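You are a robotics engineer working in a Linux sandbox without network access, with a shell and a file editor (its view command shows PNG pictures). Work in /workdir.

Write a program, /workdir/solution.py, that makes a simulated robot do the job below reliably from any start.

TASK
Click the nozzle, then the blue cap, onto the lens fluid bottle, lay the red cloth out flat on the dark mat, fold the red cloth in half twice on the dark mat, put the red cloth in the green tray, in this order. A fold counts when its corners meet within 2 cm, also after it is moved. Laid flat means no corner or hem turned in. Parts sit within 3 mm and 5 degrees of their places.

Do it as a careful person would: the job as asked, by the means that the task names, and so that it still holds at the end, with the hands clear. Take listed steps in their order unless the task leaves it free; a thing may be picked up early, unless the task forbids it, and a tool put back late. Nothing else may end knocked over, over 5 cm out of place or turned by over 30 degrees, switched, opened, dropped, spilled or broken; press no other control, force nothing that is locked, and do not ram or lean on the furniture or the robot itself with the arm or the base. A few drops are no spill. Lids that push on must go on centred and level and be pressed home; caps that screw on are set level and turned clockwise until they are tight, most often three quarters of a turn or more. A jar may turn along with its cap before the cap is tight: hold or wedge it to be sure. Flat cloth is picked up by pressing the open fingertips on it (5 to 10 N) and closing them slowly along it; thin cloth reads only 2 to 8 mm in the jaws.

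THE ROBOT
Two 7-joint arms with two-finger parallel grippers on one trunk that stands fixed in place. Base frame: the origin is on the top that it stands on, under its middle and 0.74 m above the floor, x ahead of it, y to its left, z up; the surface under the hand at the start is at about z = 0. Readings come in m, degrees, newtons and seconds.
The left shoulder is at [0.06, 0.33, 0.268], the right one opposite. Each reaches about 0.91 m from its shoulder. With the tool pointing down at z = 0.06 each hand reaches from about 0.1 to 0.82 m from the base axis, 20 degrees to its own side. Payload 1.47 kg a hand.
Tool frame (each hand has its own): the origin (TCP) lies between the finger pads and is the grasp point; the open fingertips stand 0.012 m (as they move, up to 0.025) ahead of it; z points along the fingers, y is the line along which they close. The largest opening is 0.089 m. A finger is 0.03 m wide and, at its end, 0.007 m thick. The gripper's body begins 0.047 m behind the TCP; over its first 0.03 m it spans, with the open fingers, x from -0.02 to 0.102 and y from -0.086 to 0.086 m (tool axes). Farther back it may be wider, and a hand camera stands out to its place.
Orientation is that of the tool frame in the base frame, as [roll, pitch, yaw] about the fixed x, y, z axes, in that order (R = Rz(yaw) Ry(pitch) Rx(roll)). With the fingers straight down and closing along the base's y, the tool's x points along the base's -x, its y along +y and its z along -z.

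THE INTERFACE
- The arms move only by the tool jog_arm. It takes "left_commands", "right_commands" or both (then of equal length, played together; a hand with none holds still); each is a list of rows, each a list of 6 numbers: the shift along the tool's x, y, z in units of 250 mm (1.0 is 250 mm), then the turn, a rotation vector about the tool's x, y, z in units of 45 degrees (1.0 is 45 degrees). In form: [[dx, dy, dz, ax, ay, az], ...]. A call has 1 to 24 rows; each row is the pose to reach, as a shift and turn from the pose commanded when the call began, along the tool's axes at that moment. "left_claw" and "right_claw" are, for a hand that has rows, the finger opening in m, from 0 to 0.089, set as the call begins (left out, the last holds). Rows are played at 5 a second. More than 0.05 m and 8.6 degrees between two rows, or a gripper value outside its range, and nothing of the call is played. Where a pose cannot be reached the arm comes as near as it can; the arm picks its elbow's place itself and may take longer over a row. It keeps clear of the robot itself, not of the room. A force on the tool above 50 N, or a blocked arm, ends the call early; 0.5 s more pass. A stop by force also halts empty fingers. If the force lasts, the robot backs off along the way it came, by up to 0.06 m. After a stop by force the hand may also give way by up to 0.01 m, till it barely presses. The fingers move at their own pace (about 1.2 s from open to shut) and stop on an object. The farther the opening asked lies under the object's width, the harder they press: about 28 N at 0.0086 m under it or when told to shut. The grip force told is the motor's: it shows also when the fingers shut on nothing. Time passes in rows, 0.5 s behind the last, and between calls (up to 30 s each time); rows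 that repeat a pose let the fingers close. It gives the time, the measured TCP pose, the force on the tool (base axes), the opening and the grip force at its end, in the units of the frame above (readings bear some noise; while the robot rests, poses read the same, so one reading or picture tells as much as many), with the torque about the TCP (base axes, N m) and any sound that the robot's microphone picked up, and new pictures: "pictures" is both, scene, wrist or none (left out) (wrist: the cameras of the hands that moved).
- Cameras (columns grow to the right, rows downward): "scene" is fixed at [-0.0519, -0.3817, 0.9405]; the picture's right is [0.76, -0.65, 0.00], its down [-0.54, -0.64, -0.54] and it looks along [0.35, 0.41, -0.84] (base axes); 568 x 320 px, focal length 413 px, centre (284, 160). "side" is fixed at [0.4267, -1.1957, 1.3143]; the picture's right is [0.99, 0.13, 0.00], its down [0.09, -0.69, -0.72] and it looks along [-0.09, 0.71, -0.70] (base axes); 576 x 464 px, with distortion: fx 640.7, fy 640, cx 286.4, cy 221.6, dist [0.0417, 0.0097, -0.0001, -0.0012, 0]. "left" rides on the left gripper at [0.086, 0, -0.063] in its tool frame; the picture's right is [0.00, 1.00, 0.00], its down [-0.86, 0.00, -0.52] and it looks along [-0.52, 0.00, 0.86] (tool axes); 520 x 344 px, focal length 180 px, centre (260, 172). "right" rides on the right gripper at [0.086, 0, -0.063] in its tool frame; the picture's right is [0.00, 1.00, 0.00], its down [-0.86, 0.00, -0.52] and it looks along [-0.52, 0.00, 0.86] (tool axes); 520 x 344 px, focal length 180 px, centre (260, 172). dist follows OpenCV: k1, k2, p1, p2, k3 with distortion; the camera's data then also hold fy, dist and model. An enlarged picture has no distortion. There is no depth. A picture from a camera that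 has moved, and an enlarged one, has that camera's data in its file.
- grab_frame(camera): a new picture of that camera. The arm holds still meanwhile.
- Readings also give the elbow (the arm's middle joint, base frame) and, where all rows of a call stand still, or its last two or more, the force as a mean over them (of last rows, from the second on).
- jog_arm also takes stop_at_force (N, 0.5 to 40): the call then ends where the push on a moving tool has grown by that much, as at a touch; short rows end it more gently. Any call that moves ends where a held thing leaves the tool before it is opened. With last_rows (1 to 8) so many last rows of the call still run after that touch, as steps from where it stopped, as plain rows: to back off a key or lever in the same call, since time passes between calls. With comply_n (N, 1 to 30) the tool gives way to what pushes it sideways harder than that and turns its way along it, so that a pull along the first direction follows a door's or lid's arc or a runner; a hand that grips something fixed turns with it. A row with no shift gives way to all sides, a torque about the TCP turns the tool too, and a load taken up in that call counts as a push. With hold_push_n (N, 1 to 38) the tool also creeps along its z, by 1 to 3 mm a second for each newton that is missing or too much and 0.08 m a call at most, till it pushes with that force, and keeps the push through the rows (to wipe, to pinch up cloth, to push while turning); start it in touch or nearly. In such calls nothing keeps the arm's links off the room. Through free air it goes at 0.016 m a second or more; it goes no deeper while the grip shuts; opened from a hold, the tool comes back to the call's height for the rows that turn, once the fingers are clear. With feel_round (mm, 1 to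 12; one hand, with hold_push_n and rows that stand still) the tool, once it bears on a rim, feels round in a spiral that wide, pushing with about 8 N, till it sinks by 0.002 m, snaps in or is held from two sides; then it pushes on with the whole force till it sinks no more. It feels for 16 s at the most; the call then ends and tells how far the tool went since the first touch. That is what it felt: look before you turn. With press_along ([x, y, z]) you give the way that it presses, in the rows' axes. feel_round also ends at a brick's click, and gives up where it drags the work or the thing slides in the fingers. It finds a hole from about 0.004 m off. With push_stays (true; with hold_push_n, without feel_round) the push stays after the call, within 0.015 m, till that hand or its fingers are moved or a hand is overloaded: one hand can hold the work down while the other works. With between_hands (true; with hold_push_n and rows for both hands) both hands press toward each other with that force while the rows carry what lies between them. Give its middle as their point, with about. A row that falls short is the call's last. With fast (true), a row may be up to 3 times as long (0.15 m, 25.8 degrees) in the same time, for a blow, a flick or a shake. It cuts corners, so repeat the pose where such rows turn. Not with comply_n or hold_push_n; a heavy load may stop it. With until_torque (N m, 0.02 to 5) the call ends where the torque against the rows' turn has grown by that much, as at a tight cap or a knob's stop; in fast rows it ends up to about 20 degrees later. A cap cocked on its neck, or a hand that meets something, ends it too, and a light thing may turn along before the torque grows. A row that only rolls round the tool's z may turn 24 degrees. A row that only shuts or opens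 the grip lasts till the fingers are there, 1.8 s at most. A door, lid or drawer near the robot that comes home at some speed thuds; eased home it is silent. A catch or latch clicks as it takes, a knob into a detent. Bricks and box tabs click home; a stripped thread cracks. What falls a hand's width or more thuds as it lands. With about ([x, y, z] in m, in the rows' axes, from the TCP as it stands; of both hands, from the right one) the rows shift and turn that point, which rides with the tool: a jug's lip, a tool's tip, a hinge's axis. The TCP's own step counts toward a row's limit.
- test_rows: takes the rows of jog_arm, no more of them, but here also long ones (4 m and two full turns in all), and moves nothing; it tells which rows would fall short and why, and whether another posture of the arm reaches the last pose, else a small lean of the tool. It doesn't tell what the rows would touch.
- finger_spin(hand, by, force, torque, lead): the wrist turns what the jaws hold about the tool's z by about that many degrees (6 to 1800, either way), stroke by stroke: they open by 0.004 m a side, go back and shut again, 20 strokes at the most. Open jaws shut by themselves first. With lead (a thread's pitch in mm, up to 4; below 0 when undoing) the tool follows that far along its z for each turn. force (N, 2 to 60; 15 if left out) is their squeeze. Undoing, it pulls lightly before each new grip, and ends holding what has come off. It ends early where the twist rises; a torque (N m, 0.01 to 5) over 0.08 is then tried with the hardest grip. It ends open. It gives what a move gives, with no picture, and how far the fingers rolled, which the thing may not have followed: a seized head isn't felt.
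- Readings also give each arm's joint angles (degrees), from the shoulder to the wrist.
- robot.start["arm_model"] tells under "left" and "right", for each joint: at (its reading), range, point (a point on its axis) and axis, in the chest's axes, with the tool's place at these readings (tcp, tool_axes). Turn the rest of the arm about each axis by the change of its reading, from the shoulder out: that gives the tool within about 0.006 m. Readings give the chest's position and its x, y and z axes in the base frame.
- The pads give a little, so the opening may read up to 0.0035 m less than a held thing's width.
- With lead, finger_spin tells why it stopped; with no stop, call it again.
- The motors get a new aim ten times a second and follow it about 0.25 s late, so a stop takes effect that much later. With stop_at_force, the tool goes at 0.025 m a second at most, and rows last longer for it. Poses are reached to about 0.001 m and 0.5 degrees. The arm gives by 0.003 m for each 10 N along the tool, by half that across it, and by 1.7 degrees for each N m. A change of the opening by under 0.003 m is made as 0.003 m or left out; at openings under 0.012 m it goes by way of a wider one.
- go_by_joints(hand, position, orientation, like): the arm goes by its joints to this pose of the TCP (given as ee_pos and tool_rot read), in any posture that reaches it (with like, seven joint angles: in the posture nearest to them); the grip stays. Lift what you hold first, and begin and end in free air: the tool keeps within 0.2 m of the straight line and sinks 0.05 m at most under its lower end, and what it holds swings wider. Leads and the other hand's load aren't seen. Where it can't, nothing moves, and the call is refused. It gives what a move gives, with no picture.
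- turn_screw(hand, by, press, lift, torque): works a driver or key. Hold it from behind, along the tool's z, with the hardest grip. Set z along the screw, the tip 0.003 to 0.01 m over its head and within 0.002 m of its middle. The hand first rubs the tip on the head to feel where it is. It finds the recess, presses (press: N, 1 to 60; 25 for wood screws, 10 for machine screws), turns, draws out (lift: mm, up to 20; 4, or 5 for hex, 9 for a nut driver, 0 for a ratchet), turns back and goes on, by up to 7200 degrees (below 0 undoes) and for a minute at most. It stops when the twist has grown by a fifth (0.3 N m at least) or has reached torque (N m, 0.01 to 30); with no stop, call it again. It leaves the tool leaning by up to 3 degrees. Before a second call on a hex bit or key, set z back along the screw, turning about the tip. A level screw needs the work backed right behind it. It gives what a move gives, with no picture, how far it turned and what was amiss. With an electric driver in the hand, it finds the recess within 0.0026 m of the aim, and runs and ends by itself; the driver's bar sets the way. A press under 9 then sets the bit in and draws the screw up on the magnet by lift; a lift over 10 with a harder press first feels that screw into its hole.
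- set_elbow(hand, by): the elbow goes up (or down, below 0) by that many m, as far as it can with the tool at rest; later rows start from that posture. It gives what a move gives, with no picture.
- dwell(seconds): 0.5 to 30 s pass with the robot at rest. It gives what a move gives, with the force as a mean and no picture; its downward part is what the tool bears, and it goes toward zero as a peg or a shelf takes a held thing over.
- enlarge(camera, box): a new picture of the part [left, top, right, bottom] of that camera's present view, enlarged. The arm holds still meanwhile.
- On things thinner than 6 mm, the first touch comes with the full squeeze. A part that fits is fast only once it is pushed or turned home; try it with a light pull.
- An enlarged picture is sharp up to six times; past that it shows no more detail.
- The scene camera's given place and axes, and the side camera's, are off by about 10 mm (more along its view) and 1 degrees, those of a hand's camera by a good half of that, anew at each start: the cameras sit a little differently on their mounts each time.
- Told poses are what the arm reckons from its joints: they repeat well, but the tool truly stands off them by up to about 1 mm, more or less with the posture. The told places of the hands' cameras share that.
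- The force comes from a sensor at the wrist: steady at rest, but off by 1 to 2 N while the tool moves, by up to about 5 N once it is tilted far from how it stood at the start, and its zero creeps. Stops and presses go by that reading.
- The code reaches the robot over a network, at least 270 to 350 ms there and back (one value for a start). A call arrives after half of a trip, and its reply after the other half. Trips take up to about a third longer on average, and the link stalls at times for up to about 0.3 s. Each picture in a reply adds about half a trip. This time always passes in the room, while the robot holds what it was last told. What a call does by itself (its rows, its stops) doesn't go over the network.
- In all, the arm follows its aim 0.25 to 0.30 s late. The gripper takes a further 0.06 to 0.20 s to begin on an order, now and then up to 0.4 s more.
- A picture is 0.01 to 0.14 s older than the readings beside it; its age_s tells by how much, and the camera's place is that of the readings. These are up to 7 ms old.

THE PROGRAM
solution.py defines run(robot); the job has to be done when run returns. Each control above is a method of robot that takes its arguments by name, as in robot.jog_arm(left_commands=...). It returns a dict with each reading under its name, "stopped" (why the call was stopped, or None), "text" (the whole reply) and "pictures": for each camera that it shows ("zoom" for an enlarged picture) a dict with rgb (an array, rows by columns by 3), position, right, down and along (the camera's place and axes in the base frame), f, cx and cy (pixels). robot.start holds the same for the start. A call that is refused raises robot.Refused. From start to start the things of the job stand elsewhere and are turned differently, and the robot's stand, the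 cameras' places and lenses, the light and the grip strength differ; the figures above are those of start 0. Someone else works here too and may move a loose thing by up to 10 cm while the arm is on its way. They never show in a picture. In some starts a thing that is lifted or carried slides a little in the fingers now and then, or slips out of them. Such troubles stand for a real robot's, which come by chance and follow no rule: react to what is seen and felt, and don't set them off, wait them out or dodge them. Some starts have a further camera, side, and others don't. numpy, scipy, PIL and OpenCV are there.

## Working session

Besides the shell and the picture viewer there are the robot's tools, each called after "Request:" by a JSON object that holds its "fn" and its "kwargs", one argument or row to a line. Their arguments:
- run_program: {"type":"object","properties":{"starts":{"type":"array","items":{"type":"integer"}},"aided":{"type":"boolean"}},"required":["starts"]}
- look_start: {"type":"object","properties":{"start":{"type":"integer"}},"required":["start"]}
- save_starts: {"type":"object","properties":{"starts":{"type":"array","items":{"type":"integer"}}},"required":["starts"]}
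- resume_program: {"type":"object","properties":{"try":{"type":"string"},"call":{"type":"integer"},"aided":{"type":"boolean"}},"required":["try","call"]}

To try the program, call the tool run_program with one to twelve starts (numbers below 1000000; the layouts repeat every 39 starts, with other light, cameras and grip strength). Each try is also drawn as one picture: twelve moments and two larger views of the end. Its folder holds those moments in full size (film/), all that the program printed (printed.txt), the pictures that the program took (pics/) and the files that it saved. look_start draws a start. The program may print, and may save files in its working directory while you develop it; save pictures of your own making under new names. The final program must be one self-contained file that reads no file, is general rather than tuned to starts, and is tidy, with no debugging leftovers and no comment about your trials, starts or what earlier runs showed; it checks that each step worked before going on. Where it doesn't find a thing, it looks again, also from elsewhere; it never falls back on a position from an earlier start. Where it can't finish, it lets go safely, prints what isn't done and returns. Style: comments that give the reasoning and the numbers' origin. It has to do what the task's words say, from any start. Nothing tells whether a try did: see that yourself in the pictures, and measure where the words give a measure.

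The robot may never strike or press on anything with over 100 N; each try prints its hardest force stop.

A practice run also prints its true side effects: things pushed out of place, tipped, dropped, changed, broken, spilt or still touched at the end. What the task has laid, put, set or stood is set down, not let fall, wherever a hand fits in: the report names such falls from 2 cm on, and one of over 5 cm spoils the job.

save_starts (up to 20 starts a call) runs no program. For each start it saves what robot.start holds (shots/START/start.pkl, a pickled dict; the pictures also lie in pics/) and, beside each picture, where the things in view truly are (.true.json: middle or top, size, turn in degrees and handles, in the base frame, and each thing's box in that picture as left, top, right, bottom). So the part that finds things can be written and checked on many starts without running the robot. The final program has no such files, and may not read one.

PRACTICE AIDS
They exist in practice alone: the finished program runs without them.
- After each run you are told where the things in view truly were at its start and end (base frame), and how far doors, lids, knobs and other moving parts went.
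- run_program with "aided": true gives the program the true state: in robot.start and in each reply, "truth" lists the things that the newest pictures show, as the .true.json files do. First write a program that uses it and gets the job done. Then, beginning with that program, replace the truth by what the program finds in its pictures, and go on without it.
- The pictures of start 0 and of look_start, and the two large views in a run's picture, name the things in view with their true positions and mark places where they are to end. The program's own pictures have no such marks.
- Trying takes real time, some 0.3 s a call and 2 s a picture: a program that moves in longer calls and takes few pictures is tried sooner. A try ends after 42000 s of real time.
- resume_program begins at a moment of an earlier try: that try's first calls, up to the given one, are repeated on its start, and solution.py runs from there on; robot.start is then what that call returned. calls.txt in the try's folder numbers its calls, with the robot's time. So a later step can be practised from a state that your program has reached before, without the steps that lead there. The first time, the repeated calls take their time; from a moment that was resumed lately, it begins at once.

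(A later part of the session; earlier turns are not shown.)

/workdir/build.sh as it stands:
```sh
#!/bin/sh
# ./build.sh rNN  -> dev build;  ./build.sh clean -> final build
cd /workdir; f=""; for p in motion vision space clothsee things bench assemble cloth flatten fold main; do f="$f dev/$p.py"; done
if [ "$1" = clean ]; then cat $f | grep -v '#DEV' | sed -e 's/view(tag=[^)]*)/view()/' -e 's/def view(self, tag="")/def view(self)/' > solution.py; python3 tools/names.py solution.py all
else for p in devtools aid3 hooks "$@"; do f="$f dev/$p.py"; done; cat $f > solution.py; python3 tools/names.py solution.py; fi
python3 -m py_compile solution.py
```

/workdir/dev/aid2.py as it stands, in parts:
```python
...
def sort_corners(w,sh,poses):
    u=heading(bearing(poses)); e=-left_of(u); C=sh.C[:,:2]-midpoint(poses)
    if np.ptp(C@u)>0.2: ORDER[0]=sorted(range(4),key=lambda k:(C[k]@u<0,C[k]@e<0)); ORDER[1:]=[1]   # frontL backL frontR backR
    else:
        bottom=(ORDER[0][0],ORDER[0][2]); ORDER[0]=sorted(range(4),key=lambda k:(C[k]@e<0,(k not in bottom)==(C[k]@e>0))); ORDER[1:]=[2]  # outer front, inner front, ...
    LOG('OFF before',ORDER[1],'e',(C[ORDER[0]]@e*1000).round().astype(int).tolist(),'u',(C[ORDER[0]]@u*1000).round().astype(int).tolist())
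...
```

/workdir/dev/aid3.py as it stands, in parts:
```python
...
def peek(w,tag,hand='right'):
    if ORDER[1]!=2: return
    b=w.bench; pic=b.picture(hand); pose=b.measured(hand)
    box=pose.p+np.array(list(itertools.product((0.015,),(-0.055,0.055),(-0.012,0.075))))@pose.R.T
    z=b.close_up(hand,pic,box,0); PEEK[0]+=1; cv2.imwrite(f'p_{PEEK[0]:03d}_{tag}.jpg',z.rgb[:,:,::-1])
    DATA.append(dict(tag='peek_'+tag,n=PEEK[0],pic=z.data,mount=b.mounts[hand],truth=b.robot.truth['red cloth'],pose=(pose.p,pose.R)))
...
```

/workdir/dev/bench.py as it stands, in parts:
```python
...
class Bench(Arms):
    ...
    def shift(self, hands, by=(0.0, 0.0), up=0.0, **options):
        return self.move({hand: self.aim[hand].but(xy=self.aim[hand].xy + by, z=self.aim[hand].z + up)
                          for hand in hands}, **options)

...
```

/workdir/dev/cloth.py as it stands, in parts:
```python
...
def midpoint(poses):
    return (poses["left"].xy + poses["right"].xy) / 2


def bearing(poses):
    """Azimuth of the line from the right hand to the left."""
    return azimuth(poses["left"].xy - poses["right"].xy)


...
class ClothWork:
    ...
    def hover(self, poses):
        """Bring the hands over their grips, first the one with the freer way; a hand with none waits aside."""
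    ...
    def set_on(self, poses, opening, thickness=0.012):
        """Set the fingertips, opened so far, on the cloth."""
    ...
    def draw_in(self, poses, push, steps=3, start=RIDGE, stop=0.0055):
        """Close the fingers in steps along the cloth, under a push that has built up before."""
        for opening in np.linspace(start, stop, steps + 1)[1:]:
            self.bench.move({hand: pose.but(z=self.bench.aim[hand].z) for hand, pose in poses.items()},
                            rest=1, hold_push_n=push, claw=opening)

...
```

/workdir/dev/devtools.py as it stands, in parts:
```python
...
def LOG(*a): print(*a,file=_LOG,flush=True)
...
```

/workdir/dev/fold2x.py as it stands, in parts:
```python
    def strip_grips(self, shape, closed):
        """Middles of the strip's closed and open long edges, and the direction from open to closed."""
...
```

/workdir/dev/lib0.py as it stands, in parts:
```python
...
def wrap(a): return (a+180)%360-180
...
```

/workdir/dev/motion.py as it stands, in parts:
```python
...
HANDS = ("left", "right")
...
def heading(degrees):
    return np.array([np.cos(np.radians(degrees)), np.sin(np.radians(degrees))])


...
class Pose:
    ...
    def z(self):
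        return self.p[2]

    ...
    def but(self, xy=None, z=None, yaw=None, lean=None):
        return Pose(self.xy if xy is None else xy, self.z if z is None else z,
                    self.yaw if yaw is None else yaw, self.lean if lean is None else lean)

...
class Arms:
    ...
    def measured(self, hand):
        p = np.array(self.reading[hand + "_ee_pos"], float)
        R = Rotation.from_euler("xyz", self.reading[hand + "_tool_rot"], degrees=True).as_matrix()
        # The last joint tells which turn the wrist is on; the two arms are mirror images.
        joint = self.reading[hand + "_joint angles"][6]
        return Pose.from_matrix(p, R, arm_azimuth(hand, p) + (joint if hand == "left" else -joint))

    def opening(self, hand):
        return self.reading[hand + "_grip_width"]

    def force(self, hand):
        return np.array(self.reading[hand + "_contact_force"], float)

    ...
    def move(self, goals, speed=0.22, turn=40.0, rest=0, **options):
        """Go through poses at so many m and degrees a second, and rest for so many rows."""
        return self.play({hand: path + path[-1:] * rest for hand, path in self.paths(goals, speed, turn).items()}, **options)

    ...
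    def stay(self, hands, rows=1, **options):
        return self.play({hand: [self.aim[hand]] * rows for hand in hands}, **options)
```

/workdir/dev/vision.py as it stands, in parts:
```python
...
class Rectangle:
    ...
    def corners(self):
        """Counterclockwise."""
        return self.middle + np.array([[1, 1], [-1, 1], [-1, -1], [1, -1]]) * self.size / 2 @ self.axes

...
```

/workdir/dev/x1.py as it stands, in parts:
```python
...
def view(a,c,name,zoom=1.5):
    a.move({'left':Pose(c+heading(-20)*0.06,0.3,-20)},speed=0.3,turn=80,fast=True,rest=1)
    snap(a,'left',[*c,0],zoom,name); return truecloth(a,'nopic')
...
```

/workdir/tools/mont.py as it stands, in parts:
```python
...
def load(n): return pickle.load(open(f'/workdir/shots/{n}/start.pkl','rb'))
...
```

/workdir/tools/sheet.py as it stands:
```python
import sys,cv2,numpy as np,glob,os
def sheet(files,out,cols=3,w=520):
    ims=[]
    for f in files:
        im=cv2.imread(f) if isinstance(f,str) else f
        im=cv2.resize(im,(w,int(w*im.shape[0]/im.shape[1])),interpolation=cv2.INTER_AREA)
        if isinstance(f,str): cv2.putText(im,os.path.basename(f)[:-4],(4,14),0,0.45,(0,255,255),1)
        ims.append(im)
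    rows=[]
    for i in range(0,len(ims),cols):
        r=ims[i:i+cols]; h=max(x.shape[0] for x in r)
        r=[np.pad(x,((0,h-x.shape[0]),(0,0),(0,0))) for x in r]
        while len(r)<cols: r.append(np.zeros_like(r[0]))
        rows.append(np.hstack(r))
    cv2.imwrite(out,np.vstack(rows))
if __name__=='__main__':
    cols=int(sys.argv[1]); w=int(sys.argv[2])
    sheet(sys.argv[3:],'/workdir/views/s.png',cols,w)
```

```bash
cd /workdir
cat > dev/r29.py <<'E'
RESUME='051_start10'
def lift_off(b,hands,by):
    goals={h:b.measured(h).z+by for h in hands}
    for _ in range(2):
        b.move({h:b.aim[h].but(z=b.aim[h].z+goals[h]-b.measured(h).z+0.0005*max(b.force(h)[2]-1,0)) for h in hands},rest=1)
    for h in hands: b.aim[h]=b.measured(h); b.pushed.discard(h)
def st(fo,tag,pk=False):
    b=fo.bench; C=corners(b); d=((C-fo.C0)[:,:2]@fo.e*1000*np.array([-1,-1,1,1])).round().astype(int).tolist()
    LOG('ST %-6s z%.1f F%.0f w %.0f %.0f g%.0f'%(tag,b.measured('right').z*1000,b.force('right')[2],b.opening('left')*1e4,b.opening('right')*1e4,b.reading['right_grasp_force']),'inner',d[0]+d[3],'outer',d[1]+d[2],d)
    if pk: peek(fo,tag)
def attempt(fo,P,op=0.045,F=7,mid=0.02,h=0.002,pk=False,hands=HANDS,hi=0):
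    b=fo.bench; LOG('ST ----',op,F,mid,h); P={k:P[k] for k in hands}
    fo.set_on(P,op); b.stay(hands,3,hold_push_n=F); fo.draw_in(P,F,2 if h else 3,op,mid if h else 0.0055); st(fo,'drawn',pk); z={k:b.measured(k).z for k in hands}
    if h: lift_off(b,hands,h); st(fo,'free',pk)
    b.stay(hands,claw=0.0); st(fo,'shut',pk); b.shift(hands,up=0.02,speed=0.1,rest=1); st(fo,'up',pk)
    OUT.append('%.0f/%.0f'%(b.opening('left')*1e4,b.opening('right')*1e4))
    if hi: b.shift(hands,up=hi,speed=0.1,rest=2); st(fo,'high',pk)
    b.move({k:b.aim[k].but(z=z[k]+0.002) for k in hands},speed=0.1,rest=1); b.stay(hands,2,claw=0.03); b.shift(hands,up=0.02,speed=0.1,rest=1); st(fo,'let',pk)
def grips(fo,shape,closed,share,inset):
    line=fo.strip_line; fo.strip_line=lambda s,c: line(s,c,share); room,P=fo.strip_grips(shape,closed,inset); del fo.strip_line; LOG('ST room %.3f'%room,'flip',round(wrap(P['right'].yaw-bearing(P)))); return P
def experiment(fo,closed,s):
    b=fo.bench; shape=fo.view(tag='strip'); room,poses=fo.strip_grips(shape,closed); fo.e=heading(bearing(poses)-90)
    ORDER[2]=sorted(range(4),key=lambda k:((shape.C[k,:2]-midpoint(poses))@fo.e<0,shape.C[k,2])); sort_corners(fo,shape,poses)
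    for share,inset,tries in s['at']:
        P=grips(fo,shape,closed,share,inset); fo.hover(P) if share==s['at'][0][0] else b.move({h:p.but(z=0.06) for h,p in P.items()}); fo.C0=corners(b)
        for t in tries: attempt(fo,P,**t)
E
echo "at=[(0.5,0.025,[dict(pk=1),dict(op=0.03,pk=1)]),(0.25,0.025,[dict(h=0,pk=1)]),(0.75,0.025,[dict(mid=0.028,pk=1)])]" > queue.txt; ./build.sh r29 res2
```

```text
(no output)
```

Request:
{"fn": "resume_program", "kwargs": {
  "try": "051_start10",
  "call": 119,
  "aided": true
}}

```text
start 10: the program ran to its end; ended at 386 s after 121 calls; force stops 0; side effects: none; picture: runs/062_start10/film.png
truly, at the start (base frame, m): lens fluid bottle middle [0.244, -0.098, 0.037], turned -67.0 degrees; white dropper nozzle middle [0.056, -0.167, 0.014], turned -65.0 degrees; blue dropper cap middle [0.172, -0.03, 0.01], turned 47.0 degrees; red cloth middle [0.238, -0.243, 0.017], its own corners [[0.153, -0.178, 0.005], [0.189, -0.248, 0.001], [0.229, -0.37, 0.001], [0.372, -0.255, 0.001]], 31% lying open; dark mat top [0.355, 0.23, 0.0], turned 90.0 degrees; cloth tray top [0.526, -0.136, 0.004], turned -94.0 degrees; pegged wooden platter middle [0.255, -0.57, 0.019], turned -90.0 degrees; iron carousel foot middle [0.265, -0.825, 0.042], turned -90.0 degrees; red spindle knob middle [0.07, -0.665, 0.01], turned 90.0 degrees; grey lens cup middle [0.07, -0.755, 0.011], turned 90.0 degrees; brass collar middle [0.07, -0.585, 0.004], turned 90.0 degrees; green tray middle [0.526, -0.136, 0.011], turned -94.0 degrees; nylon glide ring middle [0.07, -0.495, 0.006], turned 90.0 degrees; yellow-taped lens middle [0.265, -0.99, 0.024], turned -70.0 degrees; blue-taped lens middle [0.165, -0.99, 0.029], turned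 -80.0 degrees
truly, at the end (base frame, m): lens fluid bottle middle [0.244, -0.098, 0.037], turned -67.0 degrees; white dropper nozzle middle [0.056, -0.167, 0.014], turned -65.0 degrees; blue dropper cap middle [0.172, -0.03, 0.01], turned 47.0 degrees; red cloth middle [0.363, 0.145, 0.004], its own corners [[0.399, 0.008, 0.001], [0.235, 0.215, 0.001], [0.233, 0.204, 0.001], [0.387, 0.016, 0.003]], 44% lying open; dark mat top [0.355, 0.23, 0.0], turned 90.0 degrees; cloth tray top [0.526, -0.136, 0.004], turned -94.0 degrees; folded green t-shirt middle [0.255, 0.601, 0.03], turned -89.0 degrees; folded orange t-shirt middle [0.261, 0.606, 0.01], turned -91.0 degrees; small yellow t-shirt middle [0.539, 0.62, 0.035], its own corners (two of the hem, then the upper outer ends) [[0.441, 0.598, 0.002], [0.531, 0.584, 0.001], [0.61, 0.549, 0.001], [0.504, 0.718, 0.001]], the middle of its top edge [0.636, 0.659, 0.008], 23% lying open; green tray middle [0.526, -0.136, 0.011], turned -94.0 degrees
at=[(0.5,0.025,[dict(pk=1),dict(op=0.03,pk=1)]),(0.25,0.025,[dict(h=0,pk=1)]),(0.75,0.025,[dict(mid=0.028,pk=1)])]
23/23 27/27 34/30 0/4 t384
```

```bash
cd /workdir && grep '^ST' runs/062_start10/log.txt; grep -o 'real[0-9]*' runs/062_start10/log.txt | sed -n '1p;$p'; python3 tools/sheet.py 5 380 runs/062_start10/p_*
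```

```text
ST room 0.011 flip -180
ST ---- 0.045 7 0.02 0.002
ST drawn  z27.1 F8 w 182 182 g2 inner 23 outer 27 [13, 13, 14, 10]
ST free   z28.5 F0 w 213 179 g0 inner 18 outer 21 [10, 10, 11, 8]
ST shut   z28.6 F0 w 23 23 g3 inner 18 outer 28 [10, 12, 16, 8]
ST up     z49.1 F-0 w 23 23 g3 inner 25 outer 34 [14, 16, 18, 11]
ST let    z49.1 F-0 w 296 304 g0 inner 14 outer 24 [8, 10, 14, 6]
ST ---- 0.03 7 0.02 0.002
ST drawn  z27.0 F6 w 201 201 g1 inner 19 outer 31 [10, 14, 17, 9]
ST free   z28.8 F0 w 201 198 g0 inner 20 outer 31 [10, 13, 18, 10]
ST shut   z29.4 F1 w 27 27 g9 inner 35 outer 54 [17, 25, 29, 18]
ST up     z48.7 F0 w 27 27 g9 inner 47 outer 64 [24, 30, 34, 23]
ST let    z48.9 F0 w 296 300 g0 inner 35 outer 52 [19, 25, 27, 16]
ST room 0.003 flip -180
ST ---- 0.045 7 0.02 0
ST drawn  z28.0 F9 w 34 84 g10 inner 13 outer 14 [13, 14, 0, 0]
ST shut   z28.0 F9 w 34 84 g11 inner 13 outer 14 [13, 14, 0, 0]
ST up     z42.7 F0 w 34 30 g28 inner 17 outer 15 [19, 18, -3, -2]
ST let    z50.4 F0 w 296 304 g0 inner 0 outer 1 [3, 4, -3, -3]
ST room 0.016 flip -180
ST ---- 0.045 7 0.028 0.002
ST drawn  z26.8 F7 w 277 285 g1 inner 5 outer 3 [-5, -6, 9, 10]
ST free   z33.4 F0 w 274 281 g0 inner -7 outer -6 [-5, -6, 0, -2]
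ST shut   z33.4 F0 w 0 4 g28 inner -5 outer 2 [-5, -6, 8, 0]
ST up     z53.7 F0 w 0 4 g28 inner -5 outer 11 [-5, -6, 17, 0]
ST let    z49.2 F0 w 300 296 g0 inner -6 outer -6 [-5, -6, 0, -1]
real539
real1146
```

View /workdir/views/s.png

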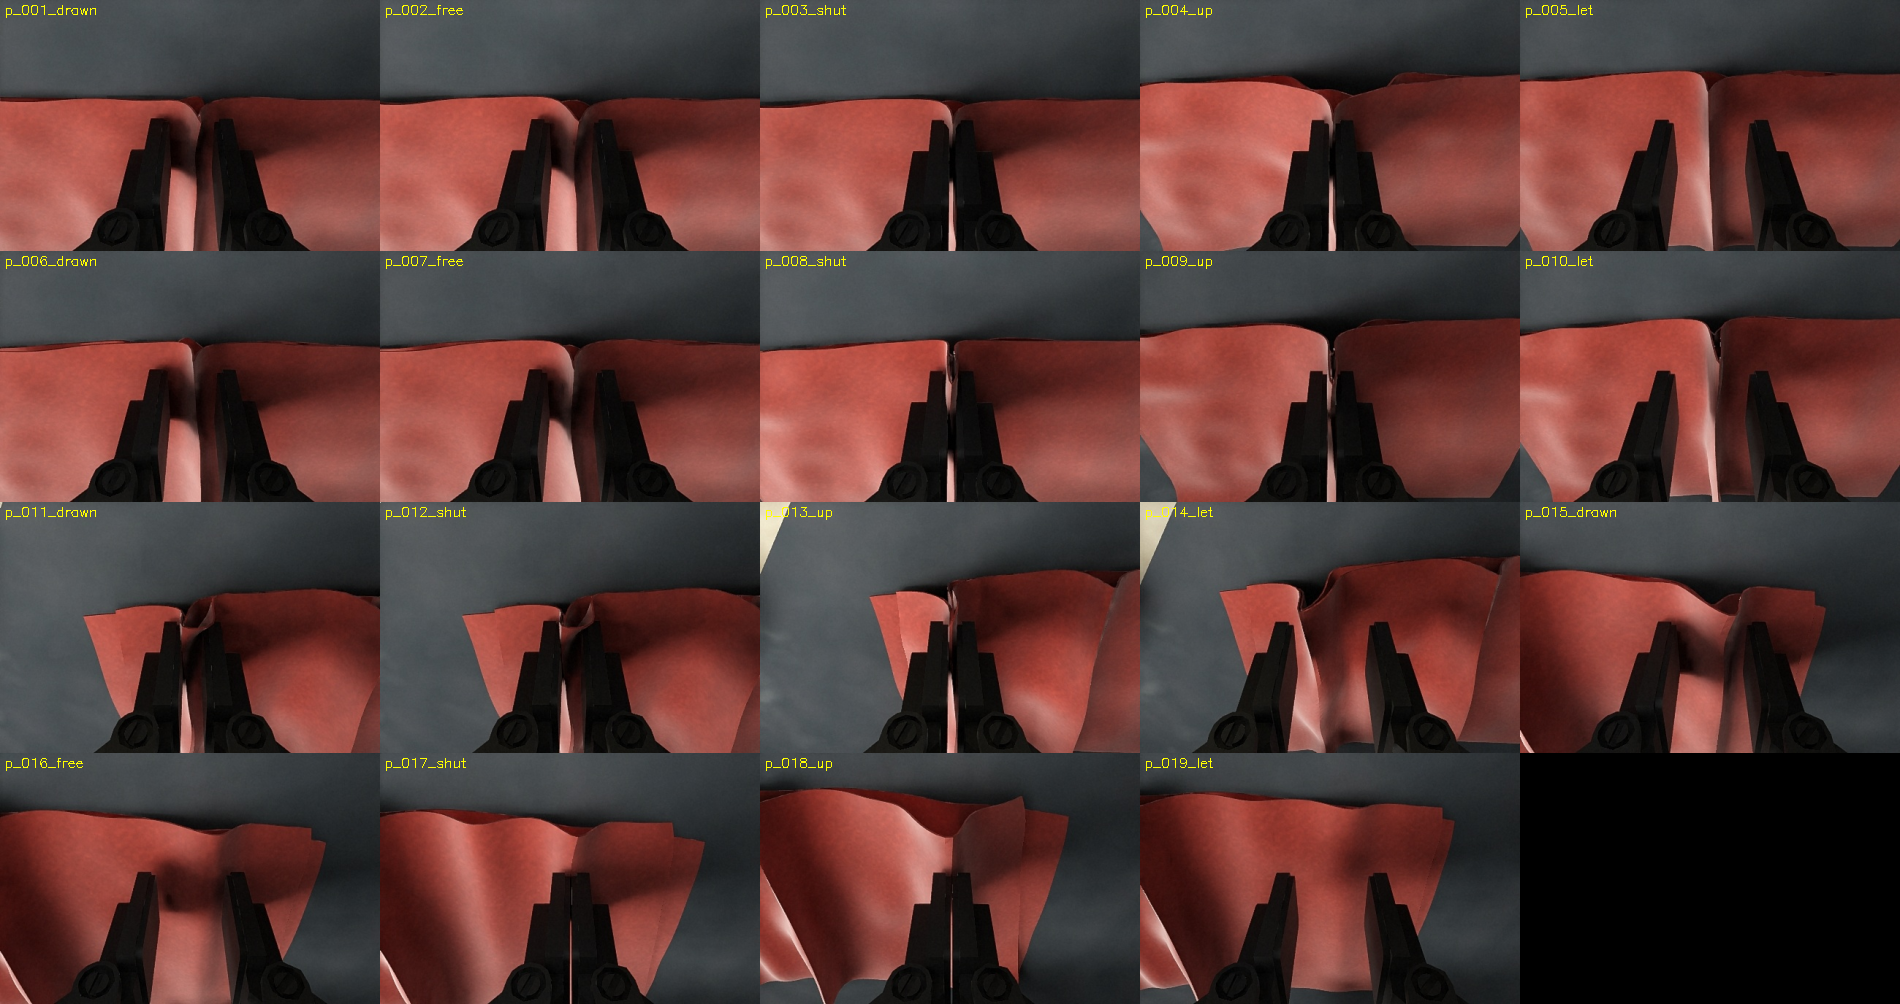

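```bash
cd /workdir && python3 - <<'E'
import cv2,numpy as np,glob
fs=sorted(glob.glob('runs/062_start10/p_*'))[:10]
ims=[]
for f in fs:
    im=cv2.imread(f); h,w=im.shape[:2]; c=im[80:240,w//2-70:w//2+70].astype(float)/255
    ims.append(cv2.resize((c**0.55*255).astype(np.uint8),None,fx=2.6,fy=2.6,interpolation=cv2.INTER_CUBIC))
cv2.imwrite('views/s.png',np.vstack([np.hstack(ims[:5]),np.hstack(ims[5:])]))
E
```

```text
(no output)
```

View /workdir/views/s.png

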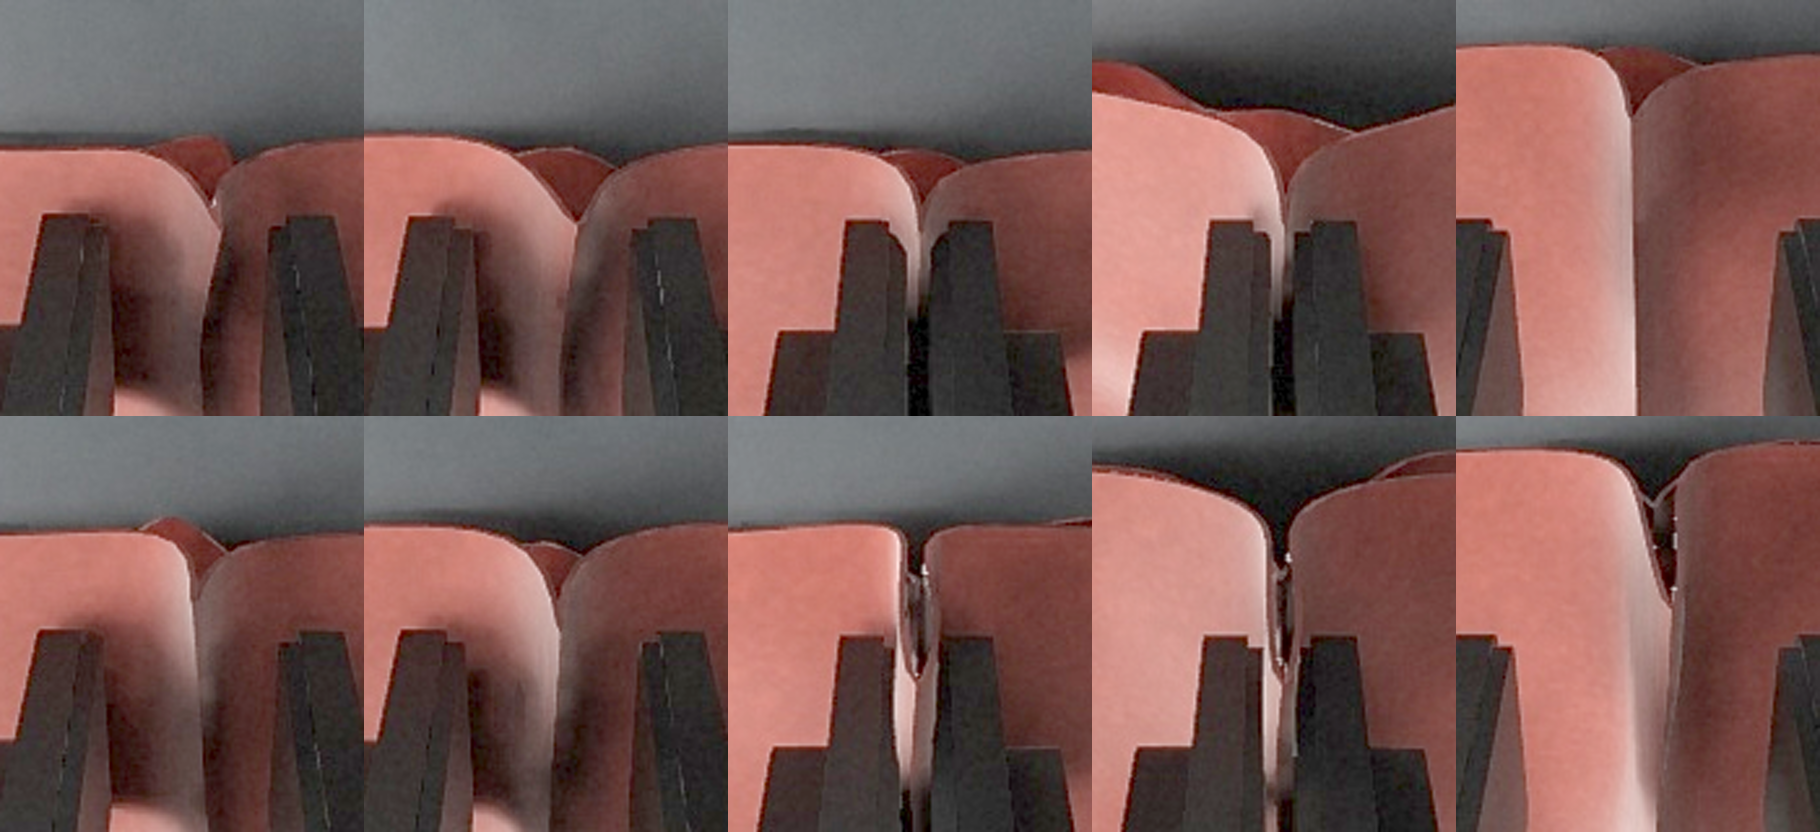

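```bash
cd /workdir && python3 - <<'E'
import pickle
D=pickle.load(open('runs/062_start10/data.pkl','rb'))
for d in D[:11]: print(d['tag'],{k:v for k,v in d['truth'].items() if k not in('name','box','boxes')})
E
```

```text
strip {'centre': [0.37, 0.153, 0.001], 'corners': [[0.227, 0.23, 0.004], [0.405, -0.008, 0.001], [0.518, 0.079, 0.006], [0.344, 0.317, 0.001]], 'top_z': 0.007, 'own_corners': [[0.405, -0.008, 0.001], [0.231, 0.227, 0.001], [0.227, 0.23, 0.004], [0.399, -0.004, 0.003]], 'lies_open': 0.52}
peek_drawn {'centre': [0.369, 0.153, 0.002], 'corners': [[0.235, 0.219, 0.004], [0.397, 0.002, 0.001], [0.511, 0.09, 0.003], [0.351, 0.308, 0.001]], 'top_z': 0.017, 'own_corners': [[0.397, 0.002, 0.001], [0.237, 0.219, 0.001], [0.235, 0.219, 0.004], [0.392, 0.007, 0.004]], 'lies_open': 0.48}
peek_free {'centre': [0.367, 0.152, 0.002], 'corners': [[0.23, 0.219, 0.005], [0.399, 0.0, 0.001], [0.512, 0.09, 0.002], [0.345, 0.309, 0.001]], 'top_z': 0.017, 'own_corners': [[0.399, 0.0, 0.001], [0.233, 0.219, 0.001], [0.23, 0.219, 0.005], [0.394, 0.005, 0.003]], 'lies_open': 0.48}
peek_shut {'centre': [0.368, 0.153, 0.002], 'corners': [[0.233, 0.215, 0.005], [0.403, 0.003, 0.001], [0.511, 0.096, 0.006], [0.347, 0.306, 0.001]], 'top_z': 0.02, 'own_corners': [[0.403, 0.003, 0.001], [0.235, 0.22, 0.001], [0.233, 0.215, 0.005], [0.395, 0.008, 0.003]], 'lies_open': 0.47}
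peek_up {'centre': [0.368, 0.154, 0.006], 'corners': [[0.236, 0.214, 0.004], [0.402, 0.007, 0.001], [0.508, 0.102, 0.006], [0.352, 0.302, 0.001]], 'top_z': 0.039, 'own_corners': [[0.402, 0.007, 0.001], [0.238, 0.219, 0.001], [0.236, 0.214, 0.004], [0.394, 0.012, 0.003]], 'lies_open': 0.45}
peek_let {'centre': [0.368, 0.153, 0.002], 'corners': [[0.233, 0.217, 0.004], [0.405, 0.002, 0.001], [0.512, 0.096, 0.004], [0.349, 0.307, 0.001]], 'top_z': 0.022, 'own_corners': [[0.405, 0.002, 0.001], [0.235, 0.222, 0.001], [0.233, 0.217, 0.004], [0.397, 0.007, 0.004]], 'lies_open': 0.47}
peek_drawn {'centre': [0.368, 0.152, 0.002], 'corners': [[0.236, 0.215, 0.004], [0.403, 0.003, 0.001], [0.509, 0.098, 0.007], [0.353, 0.303, 0.001]], 'top_z': 0.021, 'own_corners': [[0.403, 0.003, 0.001], [0.238, 0.221, 0.001], [0.236, 0.215, 0.004], [0.393, 0.009, 0.004]], 'lies_open': 0.46}
peek_free {'centre': [0.366, 0.151, 0.003], 'corners': [[0.234, 0.213, 0.004], [0.403, 0.003, 0.001], [0.507, 0.099, 0.006], [0.351, 0.301, 0.001]], 'top_z': 0.025, 'own_corners': [[0.403, 0.003, 0.001], [0.236, 0.218, 0.001], [0.234, 0.213, 0.004], [0.394, 0.008, 0.004]], 'lies_open': 0.46}
peek_shut {'centre': [0.366, 0.151, 0.003], 'corners': [[0.24, 0.203, 0.005], [0.4, 0.01, 0.001], [0.499, 0.107, 0.013], [0.356, 0.292, 0.001]], 'top_z': 0.03, 'own_corners': [[0.4, 0.01, 0.001], [0.242, 0.213, 0.001], [0.24, 0.203, 0.005], [0.386, 0.018, 0.004]], 'lies_open': 0.43}
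peek_up {'centre': [0.366, 0.151, 0.009], 'corners': [[0.243, 0.199, 0.006], [0.396, 0.015, 0.001], [0.495, 0.111, 0.012], [0.358, 0.288, 0.001]], 'top_z': 0.05, 'own_corners': [[0.396, 0.015, 0.001], [0.245, 0.209, 0.001], [0.243, 0.199, 0.006], [0.383, 0.022, 0.004]], 'lies_open': 0.41}
peek_let {'centre': [0.366, 0.152, 0.004], 'corners': [[0.239, 0.205, 0.005], [0.399, 0.011, 0.001], [0.499, 0.107, 0.011], [0.356, 0.293, 0.001]], 'top_z': 0.036, 'own_corners': [[0.399, 0.011, 0.001], [0.241, 0.215, 0.001], [0.239, 0.205, 0.005], [0.386, 0.018, 0.004]], 'lies_open': 0.43}
```

```bash
cd /workdir && ls runs/062_start10/pics | head -20; python3 tools/sheet.py 2 900 runs/062_start10/v_01strip.jpg runs/062_start10/p_00[245]*
```

```text
150_zoom.json
150_zoom.png
151_scene.json
151_scene.png
153_left.json
153_left.png
154_zoom.json
154_zoom.png
158_scene.json
158_scene.png
165_scene.json
165_scene.png
166_right.json
166_right.png
167_zoom.json
167_zoom.png
170_scene.json
170_scene.png
171_right.json
171_right.png
```

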